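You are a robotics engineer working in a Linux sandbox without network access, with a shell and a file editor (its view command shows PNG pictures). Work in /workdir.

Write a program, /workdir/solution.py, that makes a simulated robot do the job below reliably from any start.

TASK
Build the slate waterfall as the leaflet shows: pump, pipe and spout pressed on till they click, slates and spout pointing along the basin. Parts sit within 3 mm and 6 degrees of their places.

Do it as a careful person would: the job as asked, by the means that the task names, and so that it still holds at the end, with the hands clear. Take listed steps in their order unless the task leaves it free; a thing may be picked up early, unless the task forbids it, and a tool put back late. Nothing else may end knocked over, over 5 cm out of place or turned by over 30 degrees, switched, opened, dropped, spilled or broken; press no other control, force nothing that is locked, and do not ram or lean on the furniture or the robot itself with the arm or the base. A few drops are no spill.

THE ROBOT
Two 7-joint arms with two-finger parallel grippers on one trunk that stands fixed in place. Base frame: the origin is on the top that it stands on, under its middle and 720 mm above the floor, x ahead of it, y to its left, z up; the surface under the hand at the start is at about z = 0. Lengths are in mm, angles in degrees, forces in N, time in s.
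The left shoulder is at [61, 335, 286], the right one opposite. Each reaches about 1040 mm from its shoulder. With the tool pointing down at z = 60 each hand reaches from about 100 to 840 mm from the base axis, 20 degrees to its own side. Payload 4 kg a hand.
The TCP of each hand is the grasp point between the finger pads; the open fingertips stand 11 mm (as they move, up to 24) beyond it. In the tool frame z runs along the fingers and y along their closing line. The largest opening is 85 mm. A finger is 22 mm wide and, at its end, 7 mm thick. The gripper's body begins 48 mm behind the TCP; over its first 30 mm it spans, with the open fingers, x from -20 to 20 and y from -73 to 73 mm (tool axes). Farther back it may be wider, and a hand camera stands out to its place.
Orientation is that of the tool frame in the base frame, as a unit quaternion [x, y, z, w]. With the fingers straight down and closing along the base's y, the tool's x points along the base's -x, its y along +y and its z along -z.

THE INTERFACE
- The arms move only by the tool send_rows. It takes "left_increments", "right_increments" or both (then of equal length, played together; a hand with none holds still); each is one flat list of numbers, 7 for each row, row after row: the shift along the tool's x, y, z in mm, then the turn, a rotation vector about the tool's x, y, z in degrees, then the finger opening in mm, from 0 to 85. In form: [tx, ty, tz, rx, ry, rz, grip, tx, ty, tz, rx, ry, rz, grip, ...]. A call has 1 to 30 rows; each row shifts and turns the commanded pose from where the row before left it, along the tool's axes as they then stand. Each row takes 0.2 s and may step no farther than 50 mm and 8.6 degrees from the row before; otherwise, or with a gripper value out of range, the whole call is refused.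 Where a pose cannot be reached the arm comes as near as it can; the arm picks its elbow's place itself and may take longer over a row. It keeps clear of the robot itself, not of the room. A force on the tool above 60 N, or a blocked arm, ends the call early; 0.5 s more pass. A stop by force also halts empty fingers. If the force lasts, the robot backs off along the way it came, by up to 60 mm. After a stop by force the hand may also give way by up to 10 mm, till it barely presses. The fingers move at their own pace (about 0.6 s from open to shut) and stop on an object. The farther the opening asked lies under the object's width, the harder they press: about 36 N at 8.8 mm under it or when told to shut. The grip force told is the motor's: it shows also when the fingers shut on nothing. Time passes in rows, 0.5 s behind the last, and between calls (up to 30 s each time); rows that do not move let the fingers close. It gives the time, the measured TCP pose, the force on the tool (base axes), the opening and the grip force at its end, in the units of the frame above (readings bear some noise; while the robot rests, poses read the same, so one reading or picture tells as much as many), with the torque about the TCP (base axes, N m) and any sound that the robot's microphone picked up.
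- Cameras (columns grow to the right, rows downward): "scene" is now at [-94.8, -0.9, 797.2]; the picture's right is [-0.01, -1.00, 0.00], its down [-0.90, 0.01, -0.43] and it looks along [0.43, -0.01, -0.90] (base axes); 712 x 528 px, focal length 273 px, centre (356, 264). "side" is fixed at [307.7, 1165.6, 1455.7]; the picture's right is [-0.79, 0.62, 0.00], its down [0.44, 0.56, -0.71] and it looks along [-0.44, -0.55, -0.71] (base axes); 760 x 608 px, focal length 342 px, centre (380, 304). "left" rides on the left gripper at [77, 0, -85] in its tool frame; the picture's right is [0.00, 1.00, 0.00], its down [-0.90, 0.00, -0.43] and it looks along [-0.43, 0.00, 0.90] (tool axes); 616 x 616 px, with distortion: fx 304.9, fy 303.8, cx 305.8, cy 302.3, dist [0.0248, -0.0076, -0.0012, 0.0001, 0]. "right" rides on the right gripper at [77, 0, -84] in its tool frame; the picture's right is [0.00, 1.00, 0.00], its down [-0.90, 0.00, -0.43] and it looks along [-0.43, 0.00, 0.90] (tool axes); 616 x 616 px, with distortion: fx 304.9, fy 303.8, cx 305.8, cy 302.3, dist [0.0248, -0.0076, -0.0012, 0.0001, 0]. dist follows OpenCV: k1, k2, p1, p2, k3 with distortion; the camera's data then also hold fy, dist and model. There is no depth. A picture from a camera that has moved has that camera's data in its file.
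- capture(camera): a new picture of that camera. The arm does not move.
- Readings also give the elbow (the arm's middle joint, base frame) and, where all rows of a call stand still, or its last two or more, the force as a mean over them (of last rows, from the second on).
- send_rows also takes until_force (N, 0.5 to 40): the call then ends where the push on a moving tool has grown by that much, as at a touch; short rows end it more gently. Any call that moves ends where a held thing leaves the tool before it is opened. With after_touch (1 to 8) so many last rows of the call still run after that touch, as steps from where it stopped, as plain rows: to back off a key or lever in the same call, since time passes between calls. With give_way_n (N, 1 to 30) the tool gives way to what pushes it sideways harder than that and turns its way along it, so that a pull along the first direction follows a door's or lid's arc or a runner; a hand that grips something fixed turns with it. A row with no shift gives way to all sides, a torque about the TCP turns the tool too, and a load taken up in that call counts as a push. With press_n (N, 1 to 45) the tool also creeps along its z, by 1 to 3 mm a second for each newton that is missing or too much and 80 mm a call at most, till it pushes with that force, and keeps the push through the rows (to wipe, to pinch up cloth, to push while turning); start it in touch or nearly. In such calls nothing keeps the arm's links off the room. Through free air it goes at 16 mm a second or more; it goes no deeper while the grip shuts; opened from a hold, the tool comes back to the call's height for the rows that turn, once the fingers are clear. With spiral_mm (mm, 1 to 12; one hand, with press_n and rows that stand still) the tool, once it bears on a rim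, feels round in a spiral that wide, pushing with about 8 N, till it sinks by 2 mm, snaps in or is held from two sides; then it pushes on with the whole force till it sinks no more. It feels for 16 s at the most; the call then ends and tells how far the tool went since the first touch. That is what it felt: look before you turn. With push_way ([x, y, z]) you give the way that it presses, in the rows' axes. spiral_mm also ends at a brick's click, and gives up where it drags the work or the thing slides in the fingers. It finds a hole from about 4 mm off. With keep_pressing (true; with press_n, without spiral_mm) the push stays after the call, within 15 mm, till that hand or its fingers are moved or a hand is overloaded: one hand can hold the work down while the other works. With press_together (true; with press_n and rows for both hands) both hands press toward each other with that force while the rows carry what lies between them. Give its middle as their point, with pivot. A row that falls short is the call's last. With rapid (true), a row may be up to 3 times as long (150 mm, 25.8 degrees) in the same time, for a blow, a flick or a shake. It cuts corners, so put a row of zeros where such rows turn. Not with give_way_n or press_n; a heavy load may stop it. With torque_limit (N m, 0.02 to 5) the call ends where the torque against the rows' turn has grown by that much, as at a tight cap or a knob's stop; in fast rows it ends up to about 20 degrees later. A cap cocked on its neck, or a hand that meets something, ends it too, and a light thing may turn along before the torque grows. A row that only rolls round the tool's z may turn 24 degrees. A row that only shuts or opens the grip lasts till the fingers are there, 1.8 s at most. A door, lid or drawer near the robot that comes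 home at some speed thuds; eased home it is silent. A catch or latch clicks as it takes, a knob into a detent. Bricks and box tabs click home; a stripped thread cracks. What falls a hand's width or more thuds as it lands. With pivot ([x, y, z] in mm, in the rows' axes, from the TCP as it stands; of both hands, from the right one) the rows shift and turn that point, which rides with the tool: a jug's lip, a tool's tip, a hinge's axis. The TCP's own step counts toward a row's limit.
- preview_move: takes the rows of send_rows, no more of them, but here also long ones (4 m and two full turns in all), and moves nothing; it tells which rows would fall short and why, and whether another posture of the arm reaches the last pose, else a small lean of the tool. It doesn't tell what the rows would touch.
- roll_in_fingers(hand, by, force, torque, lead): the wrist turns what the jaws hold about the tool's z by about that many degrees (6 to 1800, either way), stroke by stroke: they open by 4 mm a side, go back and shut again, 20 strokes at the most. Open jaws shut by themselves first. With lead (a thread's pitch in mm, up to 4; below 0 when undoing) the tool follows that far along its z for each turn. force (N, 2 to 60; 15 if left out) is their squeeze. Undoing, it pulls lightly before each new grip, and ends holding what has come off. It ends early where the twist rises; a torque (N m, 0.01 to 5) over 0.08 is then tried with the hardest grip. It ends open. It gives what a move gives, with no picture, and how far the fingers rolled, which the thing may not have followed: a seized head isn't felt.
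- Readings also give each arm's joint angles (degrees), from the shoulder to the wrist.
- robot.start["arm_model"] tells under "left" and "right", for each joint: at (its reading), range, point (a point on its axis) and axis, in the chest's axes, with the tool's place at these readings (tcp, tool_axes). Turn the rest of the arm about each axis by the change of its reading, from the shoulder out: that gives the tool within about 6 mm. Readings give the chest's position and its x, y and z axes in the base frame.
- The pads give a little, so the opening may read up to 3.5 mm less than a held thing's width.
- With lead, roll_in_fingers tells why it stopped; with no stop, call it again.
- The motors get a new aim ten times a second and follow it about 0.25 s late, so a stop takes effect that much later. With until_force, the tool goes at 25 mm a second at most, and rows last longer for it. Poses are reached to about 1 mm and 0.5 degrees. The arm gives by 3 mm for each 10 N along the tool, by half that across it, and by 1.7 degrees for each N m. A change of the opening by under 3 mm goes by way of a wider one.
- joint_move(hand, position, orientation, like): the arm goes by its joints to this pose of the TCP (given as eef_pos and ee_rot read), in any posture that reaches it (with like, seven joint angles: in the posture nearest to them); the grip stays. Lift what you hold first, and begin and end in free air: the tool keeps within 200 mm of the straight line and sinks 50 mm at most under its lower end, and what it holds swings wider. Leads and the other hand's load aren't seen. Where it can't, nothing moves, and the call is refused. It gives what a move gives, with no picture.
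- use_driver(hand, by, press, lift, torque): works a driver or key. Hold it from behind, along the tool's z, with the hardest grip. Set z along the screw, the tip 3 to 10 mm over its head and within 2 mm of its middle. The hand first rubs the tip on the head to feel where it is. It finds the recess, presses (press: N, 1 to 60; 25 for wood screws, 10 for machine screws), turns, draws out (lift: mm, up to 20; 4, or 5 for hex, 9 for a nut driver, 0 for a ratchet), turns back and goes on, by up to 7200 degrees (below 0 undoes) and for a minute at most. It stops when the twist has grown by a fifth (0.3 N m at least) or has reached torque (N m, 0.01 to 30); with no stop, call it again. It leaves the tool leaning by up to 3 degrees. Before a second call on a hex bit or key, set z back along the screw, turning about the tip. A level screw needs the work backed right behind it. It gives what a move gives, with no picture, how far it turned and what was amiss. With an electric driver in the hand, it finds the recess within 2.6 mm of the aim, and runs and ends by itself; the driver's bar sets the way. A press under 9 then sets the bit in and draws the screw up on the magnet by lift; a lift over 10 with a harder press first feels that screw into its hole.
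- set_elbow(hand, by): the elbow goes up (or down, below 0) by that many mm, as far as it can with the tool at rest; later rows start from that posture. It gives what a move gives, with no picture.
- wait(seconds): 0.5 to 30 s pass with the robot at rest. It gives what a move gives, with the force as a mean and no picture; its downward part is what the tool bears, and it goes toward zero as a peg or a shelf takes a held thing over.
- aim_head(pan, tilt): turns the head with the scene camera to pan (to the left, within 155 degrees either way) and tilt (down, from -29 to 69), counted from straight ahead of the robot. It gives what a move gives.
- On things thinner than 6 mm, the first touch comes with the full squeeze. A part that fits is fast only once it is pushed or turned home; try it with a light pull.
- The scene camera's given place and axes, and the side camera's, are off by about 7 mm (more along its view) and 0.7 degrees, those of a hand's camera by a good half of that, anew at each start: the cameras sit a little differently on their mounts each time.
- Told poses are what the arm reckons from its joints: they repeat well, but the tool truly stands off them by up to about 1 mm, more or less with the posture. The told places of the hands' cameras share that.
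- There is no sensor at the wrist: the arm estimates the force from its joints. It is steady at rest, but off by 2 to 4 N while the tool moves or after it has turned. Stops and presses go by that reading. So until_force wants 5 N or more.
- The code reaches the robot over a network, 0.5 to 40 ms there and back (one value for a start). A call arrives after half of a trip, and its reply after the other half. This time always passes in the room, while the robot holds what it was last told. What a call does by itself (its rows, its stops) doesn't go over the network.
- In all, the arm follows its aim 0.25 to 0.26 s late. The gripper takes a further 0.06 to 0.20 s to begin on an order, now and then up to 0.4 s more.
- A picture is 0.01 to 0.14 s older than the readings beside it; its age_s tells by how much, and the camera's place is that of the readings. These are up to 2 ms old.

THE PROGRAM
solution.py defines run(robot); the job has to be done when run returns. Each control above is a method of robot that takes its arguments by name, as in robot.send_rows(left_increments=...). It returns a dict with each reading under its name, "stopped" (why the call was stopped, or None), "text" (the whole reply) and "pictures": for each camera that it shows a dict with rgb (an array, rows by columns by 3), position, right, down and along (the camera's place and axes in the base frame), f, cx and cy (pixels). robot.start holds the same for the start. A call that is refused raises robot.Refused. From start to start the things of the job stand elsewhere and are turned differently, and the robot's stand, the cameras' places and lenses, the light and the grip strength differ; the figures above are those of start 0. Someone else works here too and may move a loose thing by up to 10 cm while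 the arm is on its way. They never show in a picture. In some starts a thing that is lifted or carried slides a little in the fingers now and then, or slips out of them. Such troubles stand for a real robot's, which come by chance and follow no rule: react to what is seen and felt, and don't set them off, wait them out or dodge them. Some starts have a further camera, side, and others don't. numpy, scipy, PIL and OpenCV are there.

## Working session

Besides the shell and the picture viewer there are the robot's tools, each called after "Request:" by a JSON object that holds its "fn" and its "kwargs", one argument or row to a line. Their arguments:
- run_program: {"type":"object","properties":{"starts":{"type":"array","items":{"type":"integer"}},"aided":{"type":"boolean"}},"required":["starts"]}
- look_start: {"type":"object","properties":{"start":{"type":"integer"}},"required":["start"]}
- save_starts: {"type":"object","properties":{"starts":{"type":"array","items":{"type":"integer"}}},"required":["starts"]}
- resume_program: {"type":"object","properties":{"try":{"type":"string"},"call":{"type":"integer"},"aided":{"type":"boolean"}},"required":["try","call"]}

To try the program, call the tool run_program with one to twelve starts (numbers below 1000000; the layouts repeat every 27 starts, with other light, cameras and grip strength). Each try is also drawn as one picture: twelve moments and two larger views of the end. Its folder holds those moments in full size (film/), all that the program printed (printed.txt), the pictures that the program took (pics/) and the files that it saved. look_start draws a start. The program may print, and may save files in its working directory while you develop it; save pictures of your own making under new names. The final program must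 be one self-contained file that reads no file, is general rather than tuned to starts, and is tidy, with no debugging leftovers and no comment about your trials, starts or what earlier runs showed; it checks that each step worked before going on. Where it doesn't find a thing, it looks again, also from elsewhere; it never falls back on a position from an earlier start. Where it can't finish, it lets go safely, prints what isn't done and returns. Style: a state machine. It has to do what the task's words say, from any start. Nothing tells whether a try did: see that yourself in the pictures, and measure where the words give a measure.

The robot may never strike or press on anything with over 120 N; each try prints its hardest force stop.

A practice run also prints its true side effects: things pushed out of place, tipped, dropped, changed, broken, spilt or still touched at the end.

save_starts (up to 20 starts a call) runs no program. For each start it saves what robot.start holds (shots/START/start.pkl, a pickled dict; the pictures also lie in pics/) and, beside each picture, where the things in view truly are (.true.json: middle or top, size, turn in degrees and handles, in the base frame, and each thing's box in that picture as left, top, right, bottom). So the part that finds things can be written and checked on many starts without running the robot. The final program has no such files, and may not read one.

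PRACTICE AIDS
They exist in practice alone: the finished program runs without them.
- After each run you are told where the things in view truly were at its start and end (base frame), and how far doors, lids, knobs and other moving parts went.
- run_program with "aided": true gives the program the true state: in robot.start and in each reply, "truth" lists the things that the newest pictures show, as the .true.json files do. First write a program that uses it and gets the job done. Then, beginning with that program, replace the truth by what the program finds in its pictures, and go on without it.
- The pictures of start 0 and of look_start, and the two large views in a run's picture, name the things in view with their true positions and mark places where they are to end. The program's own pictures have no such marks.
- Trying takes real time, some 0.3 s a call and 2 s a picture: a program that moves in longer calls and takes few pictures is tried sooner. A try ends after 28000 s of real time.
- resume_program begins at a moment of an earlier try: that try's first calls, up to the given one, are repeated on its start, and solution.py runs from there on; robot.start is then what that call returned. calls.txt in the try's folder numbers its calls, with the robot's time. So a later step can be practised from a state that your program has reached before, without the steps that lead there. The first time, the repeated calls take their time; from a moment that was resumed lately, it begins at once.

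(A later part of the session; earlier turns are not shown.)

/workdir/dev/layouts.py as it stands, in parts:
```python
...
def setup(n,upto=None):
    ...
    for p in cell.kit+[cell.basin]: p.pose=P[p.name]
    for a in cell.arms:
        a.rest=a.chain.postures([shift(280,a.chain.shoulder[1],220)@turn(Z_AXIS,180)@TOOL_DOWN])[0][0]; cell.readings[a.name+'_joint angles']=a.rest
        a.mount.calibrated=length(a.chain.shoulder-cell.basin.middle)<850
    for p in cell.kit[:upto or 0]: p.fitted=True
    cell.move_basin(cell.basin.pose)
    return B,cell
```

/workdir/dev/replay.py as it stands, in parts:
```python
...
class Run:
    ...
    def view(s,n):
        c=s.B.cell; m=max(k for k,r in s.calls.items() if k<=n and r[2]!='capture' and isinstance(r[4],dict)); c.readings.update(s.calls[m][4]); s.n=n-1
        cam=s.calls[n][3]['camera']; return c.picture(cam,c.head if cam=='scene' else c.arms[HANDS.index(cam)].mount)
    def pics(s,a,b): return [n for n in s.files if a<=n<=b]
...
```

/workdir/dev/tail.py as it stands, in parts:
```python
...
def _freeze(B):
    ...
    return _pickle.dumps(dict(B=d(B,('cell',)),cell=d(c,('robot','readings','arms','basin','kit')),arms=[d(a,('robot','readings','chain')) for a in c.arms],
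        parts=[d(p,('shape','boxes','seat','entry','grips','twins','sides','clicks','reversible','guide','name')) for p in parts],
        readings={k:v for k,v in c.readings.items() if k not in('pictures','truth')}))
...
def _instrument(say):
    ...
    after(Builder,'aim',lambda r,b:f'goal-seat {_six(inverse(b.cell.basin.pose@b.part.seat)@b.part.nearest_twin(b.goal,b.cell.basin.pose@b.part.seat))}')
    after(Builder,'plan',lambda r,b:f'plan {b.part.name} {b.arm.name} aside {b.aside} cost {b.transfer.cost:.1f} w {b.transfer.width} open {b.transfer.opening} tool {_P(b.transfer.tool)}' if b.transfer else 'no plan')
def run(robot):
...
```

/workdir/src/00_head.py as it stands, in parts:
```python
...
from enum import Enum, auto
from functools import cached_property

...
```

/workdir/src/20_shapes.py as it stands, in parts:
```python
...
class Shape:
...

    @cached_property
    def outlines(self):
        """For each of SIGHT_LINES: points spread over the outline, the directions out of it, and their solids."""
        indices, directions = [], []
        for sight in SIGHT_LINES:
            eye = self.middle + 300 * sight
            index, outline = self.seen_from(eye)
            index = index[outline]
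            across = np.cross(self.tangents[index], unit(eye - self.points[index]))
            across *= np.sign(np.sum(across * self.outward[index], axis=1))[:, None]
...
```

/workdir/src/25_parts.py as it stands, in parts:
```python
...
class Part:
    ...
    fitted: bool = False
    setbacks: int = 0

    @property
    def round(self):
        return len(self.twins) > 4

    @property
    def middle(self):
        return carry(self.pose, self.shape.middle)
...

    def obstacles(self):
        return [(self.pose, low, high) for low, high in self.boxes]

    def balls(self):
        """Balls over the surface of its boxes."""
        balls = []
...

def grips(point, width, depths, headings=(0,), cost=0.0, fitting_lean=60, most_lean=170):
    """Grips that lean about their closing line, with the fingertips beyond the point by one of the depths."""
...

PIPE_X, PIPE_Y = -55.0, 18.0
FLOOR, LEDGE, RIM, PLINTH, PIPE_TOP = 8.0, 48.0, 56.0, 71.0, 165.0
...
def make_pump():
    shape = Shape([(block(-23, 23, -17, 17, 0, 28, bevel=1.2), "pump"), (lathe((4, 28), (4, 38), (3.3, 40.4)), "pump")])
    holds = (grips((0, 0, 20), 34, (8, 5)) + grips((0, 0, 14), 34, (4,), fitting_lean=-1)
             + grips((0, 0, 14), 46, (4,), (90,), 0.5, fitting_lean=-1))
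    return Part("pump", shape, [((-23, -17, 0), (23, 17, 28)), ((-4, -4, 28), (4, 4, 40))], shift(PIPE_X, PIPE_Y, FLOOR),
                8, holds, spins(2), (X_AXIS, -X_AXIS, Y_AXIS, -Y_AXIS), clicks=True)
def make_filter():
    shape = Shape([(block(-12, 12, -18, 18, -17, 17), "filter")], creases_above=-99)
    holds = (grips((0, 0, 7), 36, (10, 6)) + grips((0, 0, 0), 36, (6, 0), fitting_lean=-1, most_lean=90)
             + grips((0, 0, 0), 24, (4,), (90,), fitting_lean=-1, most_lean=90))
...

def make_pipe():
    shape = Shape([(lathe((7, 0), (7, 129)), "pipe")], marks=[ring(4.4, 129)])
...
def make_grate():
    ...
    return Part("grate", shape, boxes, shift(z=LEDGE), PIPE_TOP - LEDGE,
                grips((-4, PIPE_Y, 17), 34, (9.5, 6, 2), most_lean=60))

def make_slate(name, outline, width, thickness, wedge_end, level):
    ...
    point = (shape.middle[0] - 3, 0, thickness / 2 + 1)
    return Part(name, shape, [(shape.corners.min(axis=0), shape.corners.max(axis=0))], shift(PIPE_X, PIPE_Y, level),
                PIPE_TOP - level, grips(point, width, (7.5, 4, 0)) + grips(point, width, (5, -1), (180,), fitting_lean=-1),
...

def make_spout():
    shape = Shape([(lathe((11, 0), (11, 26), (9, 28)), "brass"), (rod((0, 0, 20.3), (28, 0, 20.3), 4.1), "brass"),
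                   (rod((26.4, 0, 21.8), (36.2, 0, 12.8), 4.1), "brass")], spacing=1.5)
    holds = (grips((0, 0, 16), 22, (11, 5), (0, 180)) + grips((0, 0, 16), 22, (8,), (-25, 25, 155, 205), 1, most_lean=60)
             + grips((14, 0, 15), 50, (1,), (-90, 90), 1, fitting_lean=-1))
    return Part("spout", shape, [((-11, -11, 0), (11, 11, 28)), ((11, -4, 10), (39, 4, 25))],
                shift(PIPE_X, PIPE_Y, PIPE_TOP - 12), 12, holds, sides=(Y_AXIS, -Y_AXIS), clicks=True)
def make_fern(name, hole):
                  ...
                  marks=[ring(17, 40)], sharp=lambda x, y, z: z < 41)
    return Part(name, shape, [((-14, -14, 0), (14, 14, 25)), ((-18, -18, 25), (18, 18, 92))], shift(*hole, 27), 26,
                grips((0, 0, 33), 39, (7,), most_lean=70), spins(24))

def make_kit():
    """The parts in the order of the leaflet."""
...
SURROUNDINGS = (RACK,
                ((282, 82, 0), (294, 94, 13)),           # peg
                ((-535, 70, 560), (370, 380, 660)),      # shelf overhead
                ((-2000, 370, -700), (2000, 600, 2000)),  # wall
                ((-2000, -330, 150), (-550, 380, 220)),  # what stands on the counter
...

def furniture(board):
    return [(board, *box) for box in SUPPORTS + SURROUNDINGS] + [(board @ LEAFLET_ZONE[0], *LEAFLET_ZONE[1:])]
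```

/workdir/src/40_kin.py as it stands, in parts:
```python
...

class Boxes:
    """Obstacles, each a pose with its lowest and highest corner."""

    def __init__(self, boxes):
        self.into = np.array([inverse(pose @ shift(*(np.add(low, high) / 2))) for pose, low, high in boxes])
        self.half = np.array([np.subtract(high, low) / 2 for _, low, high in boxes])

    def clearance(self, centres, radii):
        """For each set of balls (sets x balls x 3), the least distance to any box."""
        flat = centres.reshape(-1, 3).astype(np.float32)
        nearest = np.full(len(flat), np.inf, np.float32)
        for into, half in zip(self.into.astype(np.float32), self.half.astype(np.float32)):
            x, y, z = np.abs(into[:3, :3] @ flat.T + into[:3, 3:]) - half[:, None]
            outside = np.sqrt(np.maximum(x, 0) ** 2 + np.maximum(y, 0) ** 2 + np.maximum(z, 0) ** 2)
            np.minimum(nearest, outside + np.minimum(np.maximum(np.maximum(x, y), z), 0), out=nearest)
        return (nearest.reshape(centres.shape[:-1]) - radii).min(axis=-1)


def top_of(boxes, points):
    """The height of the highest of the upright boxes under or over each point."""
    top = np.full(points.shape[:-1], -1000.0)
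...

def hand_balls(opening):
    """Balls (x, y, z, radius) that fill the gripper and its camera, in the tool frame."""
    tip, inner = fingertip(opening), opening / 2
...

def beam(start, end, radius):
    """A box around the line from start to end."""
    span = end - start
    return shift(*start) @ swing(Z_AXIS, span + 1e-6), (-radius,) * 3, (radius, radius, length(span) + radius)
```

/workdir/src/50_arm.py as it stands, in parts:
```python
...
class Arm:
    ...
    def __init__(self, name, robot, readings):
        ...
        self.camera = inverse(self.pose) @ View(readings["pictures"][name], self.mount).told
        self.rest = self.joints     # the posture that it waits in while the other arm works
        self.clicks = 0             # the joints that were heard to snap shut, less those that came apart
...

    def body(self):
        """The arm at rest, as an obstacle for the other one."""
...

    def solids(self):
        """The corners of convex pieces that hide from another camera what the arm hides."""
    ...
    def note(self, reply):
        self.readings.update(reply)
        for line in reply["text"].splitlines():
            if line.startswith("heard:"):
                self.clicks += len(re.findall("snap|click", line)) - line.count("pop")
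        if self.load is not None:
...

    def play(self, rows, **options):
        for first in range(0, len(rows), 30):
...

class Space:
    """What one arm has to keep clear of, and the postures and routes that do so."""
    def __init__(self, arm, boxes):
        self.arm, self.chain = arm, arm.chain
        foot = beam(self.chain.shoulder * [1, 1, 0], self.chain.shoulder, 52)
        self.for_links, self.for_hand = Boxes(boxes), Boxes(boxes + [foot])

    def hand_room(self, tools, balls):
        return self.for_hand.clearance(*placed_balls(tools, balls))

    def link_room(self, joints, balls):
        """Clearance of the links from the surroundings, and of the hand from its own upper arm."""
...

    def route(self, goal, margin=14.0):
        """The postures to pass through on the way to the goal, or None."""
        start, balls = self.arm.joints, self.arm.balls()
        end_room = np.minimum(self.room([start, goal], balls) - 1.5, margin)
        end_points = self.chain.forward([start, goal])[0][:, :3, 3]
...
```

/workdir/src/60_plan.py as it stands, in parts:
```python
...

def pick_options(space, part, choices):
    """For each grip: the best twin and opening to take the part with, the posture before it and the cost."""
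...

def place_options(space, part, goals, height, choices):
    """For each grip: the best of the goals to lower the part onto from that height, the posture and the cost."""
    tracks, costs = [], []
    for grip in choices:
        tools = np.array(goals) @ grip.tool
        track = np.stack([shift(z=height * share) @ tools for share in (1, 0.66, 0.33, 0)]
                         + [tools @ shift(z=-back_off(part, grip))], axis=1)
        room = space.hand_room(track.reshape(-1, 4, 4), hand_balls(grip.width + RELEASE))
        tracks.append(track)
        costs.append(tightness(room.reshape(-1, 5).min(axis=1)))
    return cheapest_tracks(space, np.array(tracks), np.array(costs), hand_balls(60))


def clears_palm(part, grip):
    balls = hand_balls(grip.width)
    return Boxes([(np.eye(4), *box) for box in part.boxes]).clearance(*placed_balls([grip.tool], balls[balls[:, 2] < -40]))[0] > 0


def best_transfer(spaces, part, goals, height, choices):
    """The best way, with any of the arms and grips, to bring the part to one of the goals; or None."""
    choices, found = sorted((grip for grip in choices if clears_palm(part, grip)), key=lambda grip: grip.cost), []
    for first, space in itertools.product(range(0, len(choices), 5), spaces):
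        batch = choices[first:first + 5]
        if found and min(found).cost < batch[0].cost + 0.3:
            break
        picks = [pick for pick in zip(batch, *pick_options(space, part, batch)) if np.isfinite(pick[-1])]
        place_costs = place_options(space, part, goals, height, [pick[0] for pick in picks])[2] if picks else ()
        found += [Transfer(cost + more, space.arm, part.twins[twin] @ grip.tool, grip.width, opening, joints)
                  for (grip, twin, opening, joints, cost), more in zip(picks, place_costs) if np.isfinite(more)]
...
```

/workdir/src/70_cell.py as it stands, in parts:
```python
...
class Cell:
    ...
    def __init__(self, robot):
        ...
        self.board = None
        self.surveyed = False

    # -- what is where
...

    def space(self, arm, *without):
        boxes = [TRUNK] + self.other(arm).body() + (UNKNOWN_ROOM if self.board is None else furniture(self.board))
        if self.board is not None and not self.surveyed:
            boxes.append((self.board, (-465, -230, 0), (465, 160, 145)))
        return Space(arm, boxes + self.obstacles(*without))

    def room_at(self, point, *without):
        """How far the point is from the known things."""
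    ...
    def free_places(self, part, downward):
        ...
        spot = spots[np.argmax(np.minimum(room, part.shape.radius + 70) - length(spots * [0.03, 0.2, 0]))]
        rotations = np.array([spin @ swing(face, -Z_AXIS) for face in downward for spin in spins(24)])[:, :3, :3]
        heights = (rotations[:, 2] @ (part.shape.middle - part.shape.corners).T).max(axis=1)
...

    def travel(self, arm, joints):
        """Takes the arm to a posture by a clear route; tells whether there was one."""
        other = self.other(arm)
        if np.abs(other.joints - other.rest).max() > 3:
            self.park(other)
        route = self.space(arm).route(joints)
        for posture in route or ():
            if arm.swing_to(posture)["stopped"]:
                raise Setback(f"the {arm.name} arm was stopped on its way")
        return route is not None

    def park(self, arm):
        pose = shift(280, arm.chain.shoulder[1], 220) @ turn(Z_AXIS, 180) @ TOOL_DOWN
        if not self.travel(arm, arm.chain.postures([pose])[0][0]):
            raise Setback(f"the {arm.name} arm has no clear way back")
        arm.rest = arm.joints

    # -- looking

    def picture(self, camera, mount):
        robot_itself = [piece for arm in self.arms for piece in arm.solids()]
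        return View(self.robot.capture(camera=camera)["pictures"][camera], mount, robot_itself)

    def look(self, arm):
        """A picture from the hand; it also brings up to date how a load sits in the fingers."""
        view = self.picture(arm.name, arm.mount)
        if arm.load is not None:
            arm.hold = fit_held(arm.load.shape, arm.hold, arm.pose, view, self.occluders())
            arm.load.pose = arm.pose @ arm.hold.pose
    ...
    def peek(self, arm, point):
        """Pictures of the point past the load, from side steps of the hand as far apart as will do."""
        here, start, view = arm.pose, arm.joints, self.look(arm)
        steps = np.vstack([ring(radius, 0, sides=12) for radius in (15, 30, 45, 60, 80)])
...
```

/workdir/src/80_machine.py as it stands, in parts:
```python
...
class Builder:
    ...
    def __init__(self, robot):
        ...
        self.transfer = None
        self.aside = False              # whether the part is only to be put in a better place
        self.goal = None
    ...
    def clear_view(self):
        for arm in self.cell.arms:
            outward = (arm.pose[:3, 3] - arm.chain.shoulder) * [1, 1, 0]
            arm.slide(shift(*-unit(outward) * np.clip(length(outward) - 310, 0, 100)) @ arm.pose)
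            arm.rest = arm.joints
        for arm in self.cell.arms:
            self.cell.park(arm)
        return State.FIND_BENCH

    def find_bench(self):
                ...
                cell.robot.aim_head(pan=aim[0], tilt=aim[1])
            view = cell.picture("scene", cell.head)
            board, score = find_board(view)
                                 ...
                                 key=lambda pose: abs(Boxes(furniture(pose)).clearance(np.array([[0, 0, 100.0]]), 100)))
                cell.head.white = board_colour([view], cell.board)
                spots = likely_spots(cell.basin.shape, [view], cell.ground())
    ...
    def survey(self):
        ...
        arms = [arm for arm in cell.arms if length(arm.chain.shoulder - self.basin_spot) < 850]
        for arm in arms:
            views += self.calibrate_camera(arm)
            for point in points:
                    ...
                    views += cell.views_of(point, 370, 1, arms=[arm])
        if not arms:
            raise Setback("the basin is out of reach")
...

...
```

Request:
{"fn": "run_program", "kwargs": {
  "starts": [0,12],
  "aided": true
}}

```text
start 0: the program ran to its end; ended at 7 s after 4 calls; force stops 0; side effects: none; picture: runs/009_start0/film.png
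truly, at the start (base frame, mm): filter block middle [170.0, 216.0, 17.0], turned 37.0 degrees; basin grate middle [402.0, 345.0, 22.0], turned -90.0 degrees; long slate middle [165.0, -147.0, 10.0], turned 76.0 degrees; medium slate middle [347.0, -188.0, 21.0], turned -90.0 degrees; short slate middle [452.0, -408.0, 19.0], turned -100.0 degrees; potted button fern middle [382.0, -280.0, 56.0], turned 154.0 degrees; potted button fern middle [277.0, -441.0, 41.0], turned -25.0 degrees; water pump middle [214.0, 379.0, 30.0], turned -105.0 degrees; riser pipe middle [272.0, 415.0, 75.0], turned -90.0 degrees; brass spout middle [440.0, -184.0, 24.0], turned -21.0 degrees; waterfall basin middle [347.0, 110.0, 38.0], turned -90.0 degrees; wooden shirt tray middle [565.0, -25.0, 609.0], turned -90.0 degrees; slate waterfall board middle [347.0, 25.0, 16.0], turned -90.0 degrees; slate waterfall leaflet middle [602.0, -115.0, 133.0], turned -90.0 degrees; folded yellow t-shirt middle [566.0, -25.0, 616.0], turned -91.0 degrees; folded yellow t-shirt middle [568.0, -28.0, 637.0], turned -89.0 degrees
truly, at the end (base frame, mm): filter block middle [170.0, 216.0, 17.0], turned 37.0 degrees; basin grate middle [402.0, 345.0, 22.0], turned -90.0 degrees; long slate middle [165.0, -147.0, 10.0], turned 76.0 degrees; medium slate middle [347.0, -188.0, 21.0], turned -90.0 degrees; short slate middle [452.0, -408.0, 19.0], turned -100.0 degrees; potted button fern middle [382.0, -280.0, 56.0], turned 154.0 degrees; potted button fern middle [277.0, -441.0, 41.0], turned -25.0 degrees; water pump middle [214.0, 379.0, 30.0], turned -105.0 degrees; riser pipe middle [272.0, 415.0, 75.0], turned -90.0 degrees; brass spout middle [440.0, -184.0, 24.0], turned -21.0 degrees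; waterfall basin middle [347.0, 110.0, 38.0], turned -90.0 degrees; wooden shirt tray middle [565.0, -25.0, 609.0], turned -90.0 degrees; slate waterfall board middle [347.0, 25.0, 16.0], turned -90.0 degrees; slate waterfall leaflet middle [602.0, -115.0, 133.0], turned -90.0 degrees; folded yellow t-shirt middle [566.0, -25.0, 616.0], turned -91.0 degrees; folded yellow t-shirt middle [568.0, -28.0, 637.0], turned -89.0 degrees

start 12: the program ran to its end; ended at 6 s after 4 calls; force stops 0; side effects: none; picture: runs/009_start12/film.png
truly, at the start (base frame, mm): filter block middle [767.0, -184.0, -23.0], turned -106.0 degrees; basin grate middle [945.0, -402.0, -18.0], turned -180.0 degrees; long slate middle [323.0, -170.0, -25.0], turned 158.0 degrees; medium slate middle [658.0, -174.0, -29.0], turned -15.0 degrees; short slate middle [413.0, -385.0, -19.0], turned -14.0 degrees; potted button fern middle [184.0, -337.0, 6.0], turned 18.0 degrees; potted button fern middle [295.0, -445.0, 16.0], turned 167.0 degrees; water pump middle [688.0, -469.0, -10.0], turned -88.0 degrees; riser pipe middle [1015.0, -272.0, 35.0], turned -180.0 degrees; brass spout middle [311.0, -313.0, -16.0], turned -65.0 degrees; slate waterfall leaflet middle [485.0, -602.0, 93.0], turned 180.0 degrees; slate waterfall board middle [625.0, -347.0, -24.0], turned -180.0 degrees
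truly, at the end (base frame, mm): filter block middle [767.0, -184.0, -23.0], turned -106.0 degrees; basin grate middle [945.0, -402.0, -18.0], turned -180.0 degrees; long slate middle [323.0, -170.0, -25.0], turned 158.0 degrees; medium slate middle [658.0, -174.0, -29.0], turned -15.0 degrees; short slate middle [413.0, -385.0, -19.0], turned -14.0 degrees; potted button fern middle [184.0, -337.0, 6.0], turned 18.0 degrees; potted button fern middle [295.0, -445.0, 16.0], turned 167.0 degrees; water pump middle [688.0, -469.0, -10.0], turned -88.0 degrees; riser pipe middle [1015.0, -272.0, 35.0], turned -180.0 degrees; brass spout middle [311.0, -313.0, -16.0], turned -65.0 degrees; slate waterfall leaflet middle [485.0, -602.0, 93.0], turned 180.0 degrees; slate waterfall board middle [625.0, -347.0, -24.0], turned -180.0 degrees
```

```bash
cd /workdir; python3 dev/mont.py /tmp/a.png 3 0.75 0 - runs/009_start0/pics/00[1-9]*.png runs/009_start0/pics/000_side.png runs/009_start12/pics/00[1-9]*.png runs/009_start12/pics/000_side.png
```

```text
(1710, 912)
```

View /tmp/a.png

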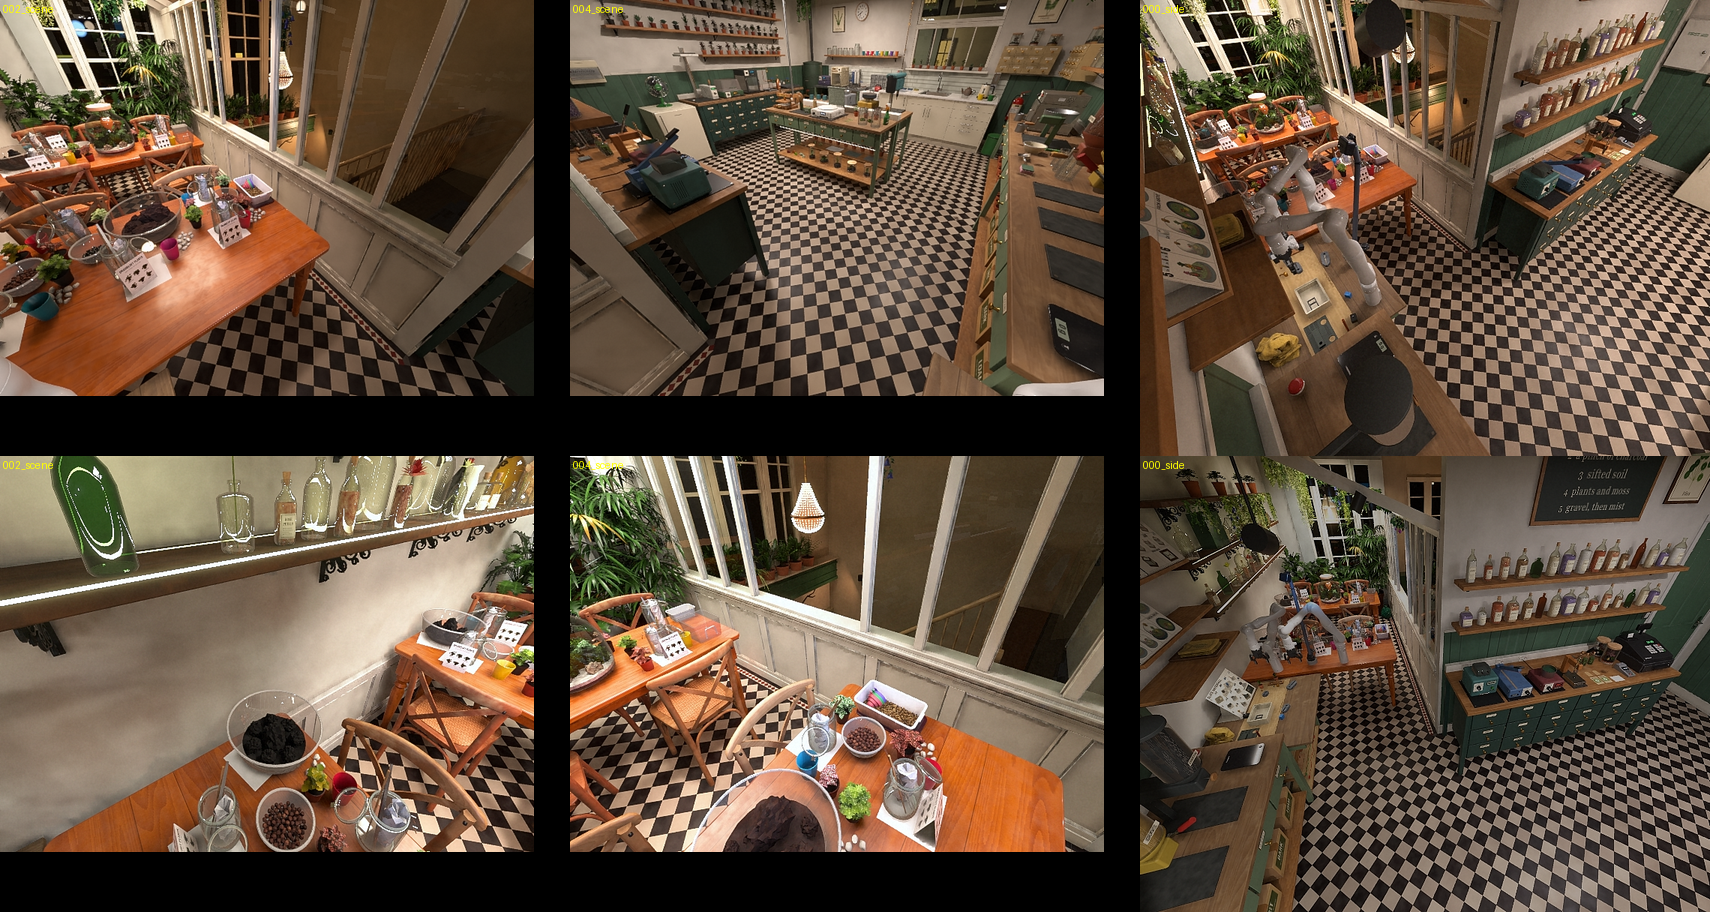

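```bash
cd /workdir; cat > dev/ed.py <<'EOF'
import glob
def sub(prefix,old,new,count=1):
    p=glob.glob(f'/workdir/src/{prefix}*.py')[0]; s=open(p).read()
    assert old in s,(prefix,old[:70])
    assert count!=1 or s.count(old)==1,('many',prefix,old[:70])
    open(p,'w').write(s.replace(old,new))
def cut(prefix,start,end,new):
    """replace from `start` up to (not including) `end` (None: to the end of the file)"""
    p=glob.glob(f'/workdir/src/{prefix}*.py')[0]; s=open(p).read()
    assert s.count(start)==1,(prefix,start,s.count(start)); i=s.index(start); j=len(s) if end is None else s.index(end,i+1)
    open(p,'w').write(s[:i]+new+s[j:])
EOF
cd dev; python3 - <<'EOF'
from ed import *
cut('40','class Boxes:','def top_of','''class Boxes:
    """Obstacles, each a pose with its lowest and highest corner, and perhaps a padding all round."""

    def __init__(self, boxes):
        self.into = np.float32([inverse(pose @ shift(*(np.add(low, high) / 2))) for pose, low, high, *_ in boxes])
        self.half = np.float32([np.subtract(high, low) / 2 for _, low, high, *_ in boxes])
        self.padding = np.float32([sum(box[3:]) for box in boxes])

    def clearance(self, centres, radii):
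        """For each set of balls (sets x balls x 3), the least distance to any box."""
        flat = centres.reshape(-1, 3).astype(np.float32)
        nearest = np.full(len(flat), np.inf, np.float32)
        for into, half, padding in zip(self.into, self.half, self.padding):
            x, y, z = np.abs(into[:3, :3] @ flat.T + into[:3, 3:]) - half[:, None]
            outside = np.sqrt(np.maximum(x, 0) ** 2 + np.maximum(y, 0) ** 2 + np.maximum(z, 0) ** 2)
            np.minimum(nearest, outside + np.minimum(np.maximum(np.maximum(x, y), z), 0) - padding, out=nearest)
        return (nearest.reshape(centres.shape[:-1]) - radii).min(axis=-1)


''')
cut('40','def beam(',None,'''def beam(start, end, radius):
    """The obstacle made of all that is within the radius of the line from start to end."""
    return shift(*start) @ swing(Z_AXIS, end - start + 1e-6), (0, 0, 0), (0, 0, length(end - start)), radius


''')
sub('40','def hand_balls(opening):','@cache\ndef hand_balls(opening):')
sub('00','import cached_property','import cache, cached_property')
sub('50','''        self.rest = self.joints ''','''        self.aim = self.pose        # the pose that it was last told to take
        self.rest = self.joints ''')
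cut('50','    def body(self):','    def solids','''    def column(self):
        shoulder = self.chain.shoulder
        return [beam(shoulder * [1, 1, 0], shoulder, 49), beam(shoulder, shoulder, 72)]

    def body(self):
        """The arm at rest, as an obstacle for the other one."""
        tools, points, _ = self.chain.forward(self.rest)
        links = [beam(points[0, a], points[0, b], radius) for a, b, radius in ((1, 3, 60), (3, 3, 85), (3, 5, 60), (5, 6, 60))]
        return self.column() + links + [(tools[0], (-60, -80, -180), (105, 80, 25))]

    def waiting_posture(self, swing_out, reach, height):
        """The posture with the hand down, that far from the shoulder and swung outward by that angle."""
        x, y, _ = self.chain.shoulder
        pose = shift(x, y, height) @ turn(Z_AXIS, np.sign(y) * swing_out) @ shift(reach) @ turn(Z_AXIS, 180) @ TOOL_DOWN
        return self.chain.postures([pose])[0][0]

''')
cut('50','    def play(self','class Space','''    def play(self, steps, **options):
        """Moves the aim by the steps, each a pose in the tool frame, till something stops the arm."""
        for first in range(0, len(steps), 30):
            rows = []
            for step in steps[first:first + 30]:
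                rows += [*step[:3, 3].tolist(), *turn_vector(step).tolist(), self.opening]
                self.aim = self.aim @ step
            reply = self.note(self.robot.send_rows(**{f"{self.name}_increments": rows}, **options))
            if reply["stopped"]:
                break
        return reply

    def slide(self, target, pace=25.0, **options):
        """Moves in a straight line, by `pace` mm a row at the most."""
        distance, angle = gap(self.aim, target)
        count = int(max(distance / pace, angle / 6)) + 1
        poses = [between(self.aim, target, i / count) for i in range(count + 1)]
        return self.play([inverse(a) @ b for a, b in zip(poses, poses[1:])], **options)

    def push_down(self, force):
        self.play([np.eye(4)] * 3, press_n=force, push_way=(-self.pose[2, :3]).tolist())
        self.aim = self.pose

    def set_fingers(self, opening):
        self.opening = float(np.clip(opening, 0, 85))
        return self.play([np.eye(4)])

    def swing_to(self, joints):
        tool = self.chain.forward(joints)[0][0]
        reply = self.robot.joint_move(hand=self.name, position=tool[:3, 3].tolist(), like=joints.tolist(),
                                      orientation=Rotation.from_matrix(tool[:3, :3]).as_quat().tolist())
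        self.aim = tool
        return self.note(reply)


''')
sub('50','''        self.readings.update(reply)
''','''        self.readings.update(reply)
        if reply["stopped"] or max(gap(self.aim, self.pose)) > 8:
            self.aim = self.pose
''')
# parts
cut('25','def grips(','PIPE_X, PIPE_Y = ','''def grips(point, width, depths, headings=(0,), cost=0.0, fitting_lean=-1, most_lean=170, sideways=(0,)):
    """Grips that lean about their closing line, with the fingertips beyond the point by one of the depths."""
    return [Grip(shift(*point) @ turn(Z_AXIS, angle) @ turn(Y_AXIS, lean) @ TOOL_DOWN @ shift(side, 0, depth - fingertip(width)),
                 width, cost + min((lean / 30) ** 2, 2 + abs(lean) / 50) + 1.5 * rank + abs(side) / 4, abs(lean) <= fitting_lean)
            for angle in headings for lean in range(-most_lean, most_lean + 1, 10) for rank, depth in enumerate(depths)
            for side in sideways]


''')
cut('25','    holds = (grips((0, 0, 20), 34','    return Part("pump"','''    holds = (grips((0, 0, 20), 34, (8, 5), fitting_lean=60) + grips((0, 0, 20), 34, (3,), cost=2, sideways=(-16, 0, 16))
             + grips((0, 0, 18), 46, (6, 0), (90,), 0.5, sideways=(-12, 0, 12))
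             + grips((0, 0, 35), 8, (5, 2), range(0, 180, 15), 3, most_lean=50, sideways=(-6, 0, 6)))
''')
cut('25','    holds = (grips((0, 0, 7), 36','def make_pipe','''    holds = (grips((0, 0, 7), 36, (10, 6), fitting_lean=60) + grips((0, 0, 0), 36, (5, -3), sideways=(-9, 0, 9))
             + grips((0, 0, 0), 24, (4, -4), (90,), sideways=(-12, 0, 12)))
    return Part("filter block", shape, [((-12, -18, -17), (12, 18, 17))], shift(-12, PIPE_Y, FLOOR + 17), 8, holds,
                spins(2), (X_AXIS, -X_AXIS, Y_AXIS, -Y_AXIS), reversible=True)


''')
sub('25','(9.5, 6, 2), most_lean=60)','(9.5, 6, 2), fitting_lean=60, most_lean=60)')
cut('25','    return Part(name, shape, [(shape.corners.min','def make_spout','''    holds = grips(point, width, (7.5, 4, 0), fitting_lean=60) + grips(point, width, (6, 0), (0, 180), sideways=(-14, 0, 14))
    if np.ptp(top[:, 0]) < 72:
        holds += grips(shape.middle, 69.5, (6, 1), (97, -83), 2, most_lean=60)
    return Part(name, shape, [(shape.corners.min(axis=0), shape.corners.max(axis=0))], shift(PIPE_X, PIPE_Y, level),
                PIPE_TOP - level, holds, sides=(-X_AXIS,))


''')
cut('25','    holds = (grips((0, 0, 16), 22','    return Part("spout"','''    holds = (grips((0, 0, 16), 22, (11, 5), (0, 180), fitting_lean=60)
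             + grips((0, 0, 16), 22, (8,), (-25, 25, 155, 205), 1, fitting_lean=60, most_lean=60)
             + grips((0, 0, 16), 22, (7, 0), range(0, 360, 15), 1.5, most_lean=60, sideways=(-6, 0, 6))
             + grips((27, 0, 20), 8, (7, 4), (0, 180), 3, most_lean=60) + grips((14, 0, 15), 50, (1,), (-90, 90), 2))
''')
cut('25','    return Part(name, shape, [((-14, -14, 0)','def make_kit','''    boxes = [((-size, -size, low), (size, size, high)) for size, low, high in ((14, 0, 25), (18, 25, 40), (14, 40, 78), (6, 78, 91))]
    holds = grips((0, 0, 33), 39, (7, 4), fitting_lean=70, most_lean=120)
    return Part(name, shape, boxes, shift(*hole, 27), 26, holds, spins(24), (unit((1, 0, -0.28)),))


''')
sub('25','''                ((282, 82, 0), (294, 94, 13)),           # peg
                ((-535, 70, 560), (370, 380, 660)),      # shelf overhead
''','''                ((282, 82, 0), (294, 94, 13)),           # peg for the spout
                ((-394, -79, 0), (-386, -71, 30)),       # peg for the pipe
                ((-535, 70, 560), (370, 380, 660)),      # shelf over the bench
                ((450, 190, 540), (2000, 380, 1100)),    # shelf over the table
''')
cut('25','def furniture(board)',None,'''def furniture(board, padding=0):
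    boxes = [(board, *box) for box in SUPPORTS + SURROUNDINGS] + [(board @ LEAFLET_ZONE[0], *LEAFLET_ZONE[1:])]
    return [(*box, padding) for box in boxes]


''')
sub('25','''    def obstacles(self):
        return [(self.pose''','''    @cached_property
    def possible_grips(self):
        """The grips that leave the part itself clear of the hand, the cheapest first."""
        boxes = Boxes([(np.eye(4), *box) for box in self.boxes])
        return sorted((grip for grip in self.grips if boxes.clearance(*placed_balls([grip.tool], hand_balls(grip.width + 10))) > 0),
                      key=lambda grip: grip.cost)

    def obstacles(self):
        return [(self.pose''')
cut('60','def pick_options','def place_options','''def pick_options(space, part, pose, choices):
    """For each grip: the best twin and opening to take the part with, the posture before it and the cost."""
    tools = pose @ np.array(part.twins) @ np.array([grip.tool for grip in choices])[:, None]
    away = np.array([[shift(z=-back_off(part, grip) * share) for share in (1, 0.5, 0.2, 0)] for grip in choices])
    tracks = np.concatenate([tools[:, :, None] @ away[:, None], shift(z=LIFT) @ tools[:, :, None]], axis=2)
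    widths = np.array([[grip.width] * len(part.twins) for grip in choices])
    costs, openings = np.full(widths.shape, np.inf), np.zeros(widths.shape)
    for width in np.unique(widths):
        open_ = (widths == width) & (tools[..., 2, 2] < -0.1)
        for spare, extra in ((6, 1.5), (10, 0.5), (18, 0)):
            opening, cost = min(width + spare, 85), np.full(widths.shape, np.inf)
            cost[open_] = tightness(space.track_room(tracks[open_], hand_balls(opening))) + extra
            openings[cost < costs], costs, open_ = opening, np.minimum(cost, costs), np.isfinite(cost)
    costs += 3 * (1 + tools[..., 2, 2]) ** 2 + [[grip.cost] for grip in choices]
    for tool in part.failed_grasps:
        costs += 3 * (np.abs(tools - tool)[..., :3, :3].max(axis=(2, 3)) < 0.25)
    best, joints, costs = cheapest_tracks(space, tracks, costs, hand_balls(60))
    return best, openings[np.arange(len(best)), best], joints, costs


''')
cut('60','def place_options',None,'''def place_options(space, part, goals, height, choices):
    """For each grip: the best of the goals to lower the part onto from that height, the posture and the cost."""
    tracks, costs = [], []
    for grip in choices:
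        tools = np.array(goals) @ grip.tool
        tracks.append(np.stack([shift(z=height * share) @ tools for share in (1, 0.66, 0.33, 0)]
                               + [tools @ shift(z=-back_off(part, grip))], axis=1))
        costs.append(tightness(space.track_room(tracks[-1], hand_balls(grip.width + RELEASE))))
    return cheapest_tracks(space, np.array(tracks), np.array(costs), hand_balls(60))


def transfers(spaces, part, pose, goals, height, choices):
    """The ways, with any of the arms and grips, to bring the part from a pose to one of the goals; the best first."""
    found, count = [], 8
    while choices:
        batch, choices, count = choices[:count], choices[count:], 2 * count
        for space in spaces:
            picks = [pick for pick in zip(batch, *pick_options(space, part, pose, batch)) if np.isfinite(pick[-1])]
            place_costs = place_options(space, part, goals, height, [pick[0] for pick in picks])[2] if picks else ()
            found += [Transfer(cost + more + 0.6 * space.arm.resting, space.arm, part.twins[twin] @ grip.tool, grip.width,
                               opening, joints)
                      for (grip, twin, opening, joints, cost), more in zip(picks, place_costs) if np.isfinite(more)]
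        found.sort()
        while found and (not choices or found[0].cost < choices[0].cost + 1):
            yield found.pop(0)


''')
sub('50','''    def link_room(self''','''    def track_room(self, tracks, balls):
        """The hand's least clearance along each track, from whose last pose but one the search goes outward."""
        room = np.full(len(tracks), np.inf)
        for tools in np.roll(tracks.swapaxes(0, 1), 2, axis=0):
            open_ = room > 0
            room[open_] = np.minimum(room[open_], self.hand_room(tools[open_], balls))
        return room

    def link_room(self''')
cut('50','        foot = beam(','    def hand_room','''        self.for_links, self.for_hand = Boxes(boxes), Boxes(boxes + arm.column())

''')
sub('50','''    def balls(self):
        """Balls that fill the hand and''','''    @property
    def resting(self):
        return bool(np.abs(self.joints - self.rest).max() < 8)

    def balls(self):
        """Balls that fill the hand and''')
sub('25','''    setbacks: int = 0
''','''    setbacks: int = 0
    failed_grasps: list = field(default_factory=list)
''')
# cell
cut('70','    def space(self','    def room_at','''    def space(self, arm, *without):
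        boxes = [TRUNK] + self.other(arm).body() + (UNKNOWN_ROOM if self.board is None else furniture(self.board, self.doubt))
        if self.board is not None and not self.surveyed:
            boxes.append((self.board, (-465, -230, 0), (465, 160, 145), self.doubt))
        return Space(arm, boxes + self.obstacles(*without))

''')
sub('70','''        self.surveyed = False
''','''        self.doubt = 0.0                # how far off the board's pose may be
        self.surveyed = False           # whether all that stands on the bench is known
''')
cut('70','    def travel(self','    # -- looking','''    def travel(self, arm, joints):
        """Takes the arm to a posture by a clear route; tells whether there was one."""
        self.park(self.other(arm))
        route = self.space(arm).route(joints)
        for posture in route or ():
            if arm.swing_to(posture)["stopped"]:
                raise Setback(f"the {arm.name} arm was stopped on its way")
        return route is not None

    def park(self, arm):
        if not (arm.resting or self.travel(arm, arm.rest)):
            raise Setback(f"the {arm.name} arm has no clear way back")

    def ways(self, part, pose, goals=None):
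        """The ways to bring the part from a pose to one of the goals, or else to its seat."""
        spaces = [self.space(arm, part) for arm in self.arms_for(pose[:3, 3])]
        if goals is None:
            return transfers(spaces, part, pose, self.seats(part), part.hover, [grip for grip in part.possible_grips if grip.fits])
        return transfers(spaces, part, pose, goals, LIFT, part.possible_grips if goals else [])

    def open_way(self, part, goals=None):
        """The best of the ways to whose beginning there is a route."""
        ways = itertools.islice(self.ways(part, part.pose, goals), 6)
        return next((way for way in ways if self.space(way.arm).route(way.joints, hand_balls(way.opening))), None)

''')
sub('50','''    def route(self, goal, margin=14.0):
        """The postures to pass through on the way to the goal, or None."""
        start, balls = self.arm.joints, self.arm.balls()
''','''    def route(self, goal, balls, margin=14.0):
        """The postures to pass through on the way to the goal, or None."""
        start = self.arm.joints
''')
sub('70','.route(joints)','.route(joints, arm.balls())')
cut('70','    def picture(self','    def look(self','''    def picture(self, arm=None):
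        """A picture from a hand, whose camera is taken to ride exactly with the tool, or else from the head."""
        camera, mount = ("scene", self.head) if arm is None else (arm.name, arm.mount)
        robot_itself = [piece for one in self.arms for piece in one.solids()]
        view = View(self.robot.capture(camera=camera)["pictures"][camera], mount, robot_itself)
        if arm is not None:
            view.told[:3, 3] = arm.pose[:3, 3] - view.told[:3, :3] @ inverse(arm.camera)[:3, 3]
        return view

''')
sub('70','self.picture(arm.name, arm.mount)','self.picture(arm)')
sub('70','fit_held(arm.load.shape, arm.hold, arm.pose, view','fit_held(arm.load.shape, arm.hold, view.told @ inverse(arm.camera), view')
sub('70','here, start, view = arm.pose, arm.joints','here, start, view = arm.aim, arm.joints')
sub('80','cell.picture("scene", cell.head)','cell.picture()')
cut('80','        for arm in self.cell.arms:\n            self.cell.park','        return State.FIND_BENCH','''        for arm in self.cell.arms:
            arm.rest = arm.waiting_posture(0, 220, 220)
            self.cell.park(arm)
''')
sub('80','''                cell.head.white = ''','''                cell.doubt = 25.0
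                cell.head.white = ''')
cut('80','        for arm in arms:\n            views += self.calibrate','        doubtful = []','''        if not arms:
            raise Setback("the basin is out of reach")
        levels = []
        for arm in arms:
            if len(arms) > 1:
                cell.make_room(cell.other(arm))
            views += self.calibrate_camera(arm)
            levels.append(cell.basin.pose[2, 3])
            cell.board[2, 3] = np.mean(levels)
            for point in points:
                if arm is min(arms, key=lambda one: length(one.chain.shoulder - point)):
                    views += cell.views_of(point, 370, 1, arms=[arm])
        cell.board = fit_edges(BOARD_SHAPE, cell.board, views, (30, 20, 12, 6, 3, 2), cell.occluders(),
                               spread=(60, 60, 0.01, 0.01, 0.01, 10)).pose
        cell.doubt = 0.0
''')
sub('70','''    def ways(self''','''    def make_room(self, arm):
        """Lets the arm wait swung outward, as far as there is room for that."""
        postures = np.array([arm.waiting_posture(angle, 290, 310) for angle in (115, 85, 55)] + [arm.rest])
        arm.rest = postures[np.argmax(np.minimum(self.space(arm).room(postures, arm.balls()), 15))]

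    def ways(self''')
cut('80','    def plan(self):','    def pick(self)','''    def plan(self):
        """Chooses arm and grip: straight to the seat if that can be done, else to a better place on the board."""
        cell, part = self.cell, self.part
        self.transfer, self.aside = cell.open_way(part), []
        for faces in ([-Z_AXIS], part.sides):
            if self.transfer is None:
                self.aside = cell.free_places(part, faces)
                self.transfer = cell.open_way(part, self.aside)
        if self.transfer is None:
            raise Setback(f"the {part.name} can't be taken where it lies")
        self.arm = self.transfer.arm
        places = list(self.aside)
        while places:
            (index,), _, (cost,) = place_options(cell.space(self.arm, part), part, places, LIFT, [self.transfer])
            place = places.pop(index)
            if np.isinf(cost):
                break
            if next(cell.ways(part, place), None):
                self.aside = [place]
                break
        return State.PICK

''')
sub('70','''        rotations = np.array([spin @ swing(face, -Z_AXIS) for face in downward for spin in spins(24)])[:, :3, :3]''','''        rotations = np.reshape([spin @ swing(face, -Z_AXIS) for face in downward for spin in spins(12)], (-1, 4, 4))[:, :3, :3]''')
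sub('80','self.aside = False              # whether the part is only to be put in a better place','self.aside = []                 # better places for the part, if it can\'t go straight to its seat')
sub('80','settle_at','slide',0)
cut('80','        for _ in range(2):\n            if gap(arm.pose, grasp)','        arrived =','''        if arm.slide(grasp, 5, until_force=TOUCH)["stopped"]:
            arm.slide(grasp, 3, until_force=TOUCH)
''')
sub('80','''            raise Setback(f"the fingers did not''','''            part.failed_grasps.append(grasp)
            raise Setback(f"the fingers did not''')
sub('80','(clear > part.entry > 30)','bool(clear > part.entry > 30)')
cut('80','    def push_down(self','    def press(self)','')
sub('80','                self.push_down(force)','                self.arm.push_down(force)')
sub('80','self.push_down(PRESSES[-1])','arm.push_down(PRESSES[-1])')
cut('80','        if not any(len(faces) and self.bring_over','            raise Setback(f"there is no place','''        choices = self.aside, cell.free_places(part, [-Z_AXIS]), cell.free_places(part, part.sides)
        if not any(self.bring_over(places, LIFT) for places in choices):
''')
sub('80',' for arm in cell.arms if np.abs(arm.joints - arm.rest).max() > 3]',' for arm in cell.arms]')
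EOF
python3 - <<'EOF'
import re
s=open('layouts.py').read()
i=s.index('    for a in cell.arms:\n        a.rest'); j=s.index('    for p in cell.kit[:upto')
s=s[:i]+'''    for a in cell.arms:
        a.rest=a.waiting_posture(0,220,220); a.mount.calibrated=length(a.chain.shoulder-cell.basin.middle)<850
    for a in cell.arms:
        if all(b.mount.calibrated for b in cell.arms): cell.make_room(a)
        cell.readings[a.name+'_joint angles']=a.rest
'''+s[j:]
open('layouts.py','w').write(s)
s=open('replay.py').read().replace("c.picture(cam,c.head if cam=='scene' else c.arms[HANDS.index(cam)].mount)","c.picture(None if cam=='scene' else c.arms[HANDS.index(cam)])"); open('replay.py','w').write(s)
s=open('tail.py').read().replace("aside {b.aside}","aside {len(b.aside)}").replace("'guide','name')","'guide','name','possible_grips')"); open('tail.py','w').write(s)
EOF
cat > pl.py <<'EOF'
from layouts import *
for arg in sys.argv[1:]:
    n,*only=map(int,arg.split(':')); B,cell=setup(n); out=[]; t=time.time()
    for k,p in enumerate(cell.kit):
        if p.pose is None: out.append('?')
        elif not only or k in only:
            B.part=p; s=''
            try:
                for _ in range(4):
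                    st=B.plan(); T=B.transfer
                    if st.name=='SHOVE': s+=f'SHOVE{(B.goal-p.pose)[:2,3].round()}>'; p.pose=B.goal; continue
                    s+=f"{T.arm.name[0]}{T.cost:.0f}"+(f"(w{T.width:.0f},{180-tilt(p.pose@T.tool):.0f}/{180-tilt(T.tool):.0f})" if T.cost>3.5 or B.aside else '')
                    if not B.aside: break
                    p.pose=B.aside[place_options(cell.space(T.arm,p),p,B.aside,LIFT,[T])[0][0]]; s+='>'
            except Setback as e: s+='FAIL:'+p.name
            out.append(s)
        p.fitted=True; cell.move_basin(cell.basin.pose)
    print(n,' '.join(out),f'[{time.time()-t:.0f}s]',flush=True)
EOF
time bash par.sh pl.py $(seq 0 26) 2>&1 | sort -n
```

```text
Still running in the background as job /tmp/bash_jobs.1000/c13bcbc0e464 (pid 3768).
```

```bash
ps aux | grep pl.py | grep -v grep | cut -c1-150; free -m | head -2
```

```text
agent     3774  0.0  0.1   5260  4228 ?        S    00:38   0:00 bash par.sh pl.py 0 1 2 3 4 5 6 7 8 9 10 11 12 13 14 15 16 17 18 19 20 21 22 23 24 25
agent     3778  0.0  0.0   3528  2376 ?        S    00:38   0:00 xargs -P2 -n1 python3 pl.py
               total        used        free      shared  buff/cache   available
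Mem:            3984         472        3466          13         266        3512
```

```bash
ps -o args -p 3781,3805 | awk '{print $NF}'; kill 3778; kill -ABRT 3781 3805; sleep 2; cat /tmp/bash_jobs.1000/c13bcbc0e464/stdout
```

```text
COMMAND
2
3
0 r4(w34,50/50)>r10(w34,60/30) r1 l1 l2 l5(w56,10/10) r2 r2 r1(w22,0/0)>r1(w22,0/0)>r1(w22,0/0)>r1(w22,0/0)> r4(w39,10/10) r7(w39,25/20) [547s]
Terminated                 printf '%s\n' "$@" | xargs -P2 -n1 python3 $f
1 l3(w34,30/30)>r1 l2 l1 l2 r10(w56,60/60)>l5(w56,60/30)>r2 r4(w50,22/30)>r2 r2 r2 r4(w39,10/10) r2(w39,30/30)>r3 [621s]
```

```bash
cd /workdir/dev; export OMP_NUM_THREADS=1 OPENBLAS_NUM_THREADS=1; timeout -s INT 100 python3 -m cProfile -s cumtime pl.py 0:1:2:7 2>&1 | head -30 | cut -c1-140; cat > t6.py <<'EOF'
from layouts import *
B,cell=setup(0,7)
for a in cell.arms: print(a.rest,a.chain.forward(a.rest)[0][0][:3,3],cell.space(a).room([a.rest],a.balls()))
p=cell.kit[7]
for w in itertools.islice(cell.ways(p,p.pose),3):
    t=time.time(); sp=cell.space(w.arm); r=sp.route(w.joints,hand_balls(w.opening)); print(w.arm.name,w.cost,w.joints,sp.room([w.joints],hand_balls(w.opening)),r and len(r),time.time()-t)
EOF
timeout 200 python3 t6.py
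```

```text
         8450787 function calls (8428953 primitive calls) in 99.851 seconds

   Ordered by: cumulative time

   ncalls  tottime  percall  cumtime  percall filename:lineno(function)
    549/1    0.019    0.000   99.856   99.856 {built-in method builtins.exec}
        1    0.000    0.000   99.856   99.856 pl.py:1(<module>)
        3    0.000    0.000   94.002   31.334 80_machine.py:156(plan)
    85/84    0.000    0.000   93.664    1.115 {built-in method builtins.next}
        4    0.000    0.000   91.892   22.973 70_cell.py:113(open_way)
        7    0.001    0.000   91.636   13.091 70_cell.py:116(<genexpr>)
       10    0.923    0.092   80.750    8.075 50_arm.py:180(route)
     4402    0.295    0.000   74.121    0.017 50_arm.py:191(passable)
     4412    0.196    0.000   73.019    0.017 50_arm.py:186(clear)
     4424    0.087    0.000   69.457    0.016 50_arm.py:156(room)
    13361   53.755    0.004   54.517    0.004 40_kin.py:74(clearance)
     5499    0.060    0.000   42.997    0.008 50_arm.py:136(hand_room)
     4989    3.787    0.001   27.865    0.006 50_arm.py:147(link_room)
    22061   10.684    0.000   13.098    0.001 40_kin.py:17(forward)
       16    0.002    0.000   12.840    0.802 60_plan.py:72(transfers)
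       33    0.003    0.000   10.106    0.306 60_plan.py:30(cheapest_tracks)
       33    0.065    0.002   10.102    0.306 50_arm.py:159(reach)
      697    1.767    0.003    8.499    0.012 40_kin.py:33(solve)
       16    0.008    0.000    6.937    0.434 60_plan.py:41(pick_options)
       17    0.009    0.001    5.981    0.352 60_plan.py:61(place_options)
     3855    0.824    0.000    4.959    0.001 _validation.py:12(validate_graph)
       73    0.013    0.000    4.341    0.059 __init__.py:1(<module>)
   226311    4.227    0.000    4.227    0.000 {method 'reduce' of 'numpy.ufunc' objects}
      122    0.027    0.000    3.837    0.031 40_kin.py:54(postures)
        1    0.001    0.001    3.681    3.681 layouts.py:27(setup)
[-114.6   -1.1   -0.   107.1    0.    73.9   -0.4] [-61.3 598.1 310. ] [75.3]
[-114.5   -1.2   -0.   107.2    0.    73.9   -0.5] [ -60.2 -597.5  310. ] [159.7]
left 1.6126352729247073 [ 57.5  48.9   0.   75.7   8.1  47.6 -41.6] [19.7] None 10.742281675338745
left 1.7968452168908904 [ 54.1  55.1   0.   61.    0.   64.  -33.1] [21.2] None 14.382580757141113
left 2.06460098438346 [ 51.2  64.1   0.   41.6  -5.   82.9 -29.2] [20.2] None 17.746116638183594
```

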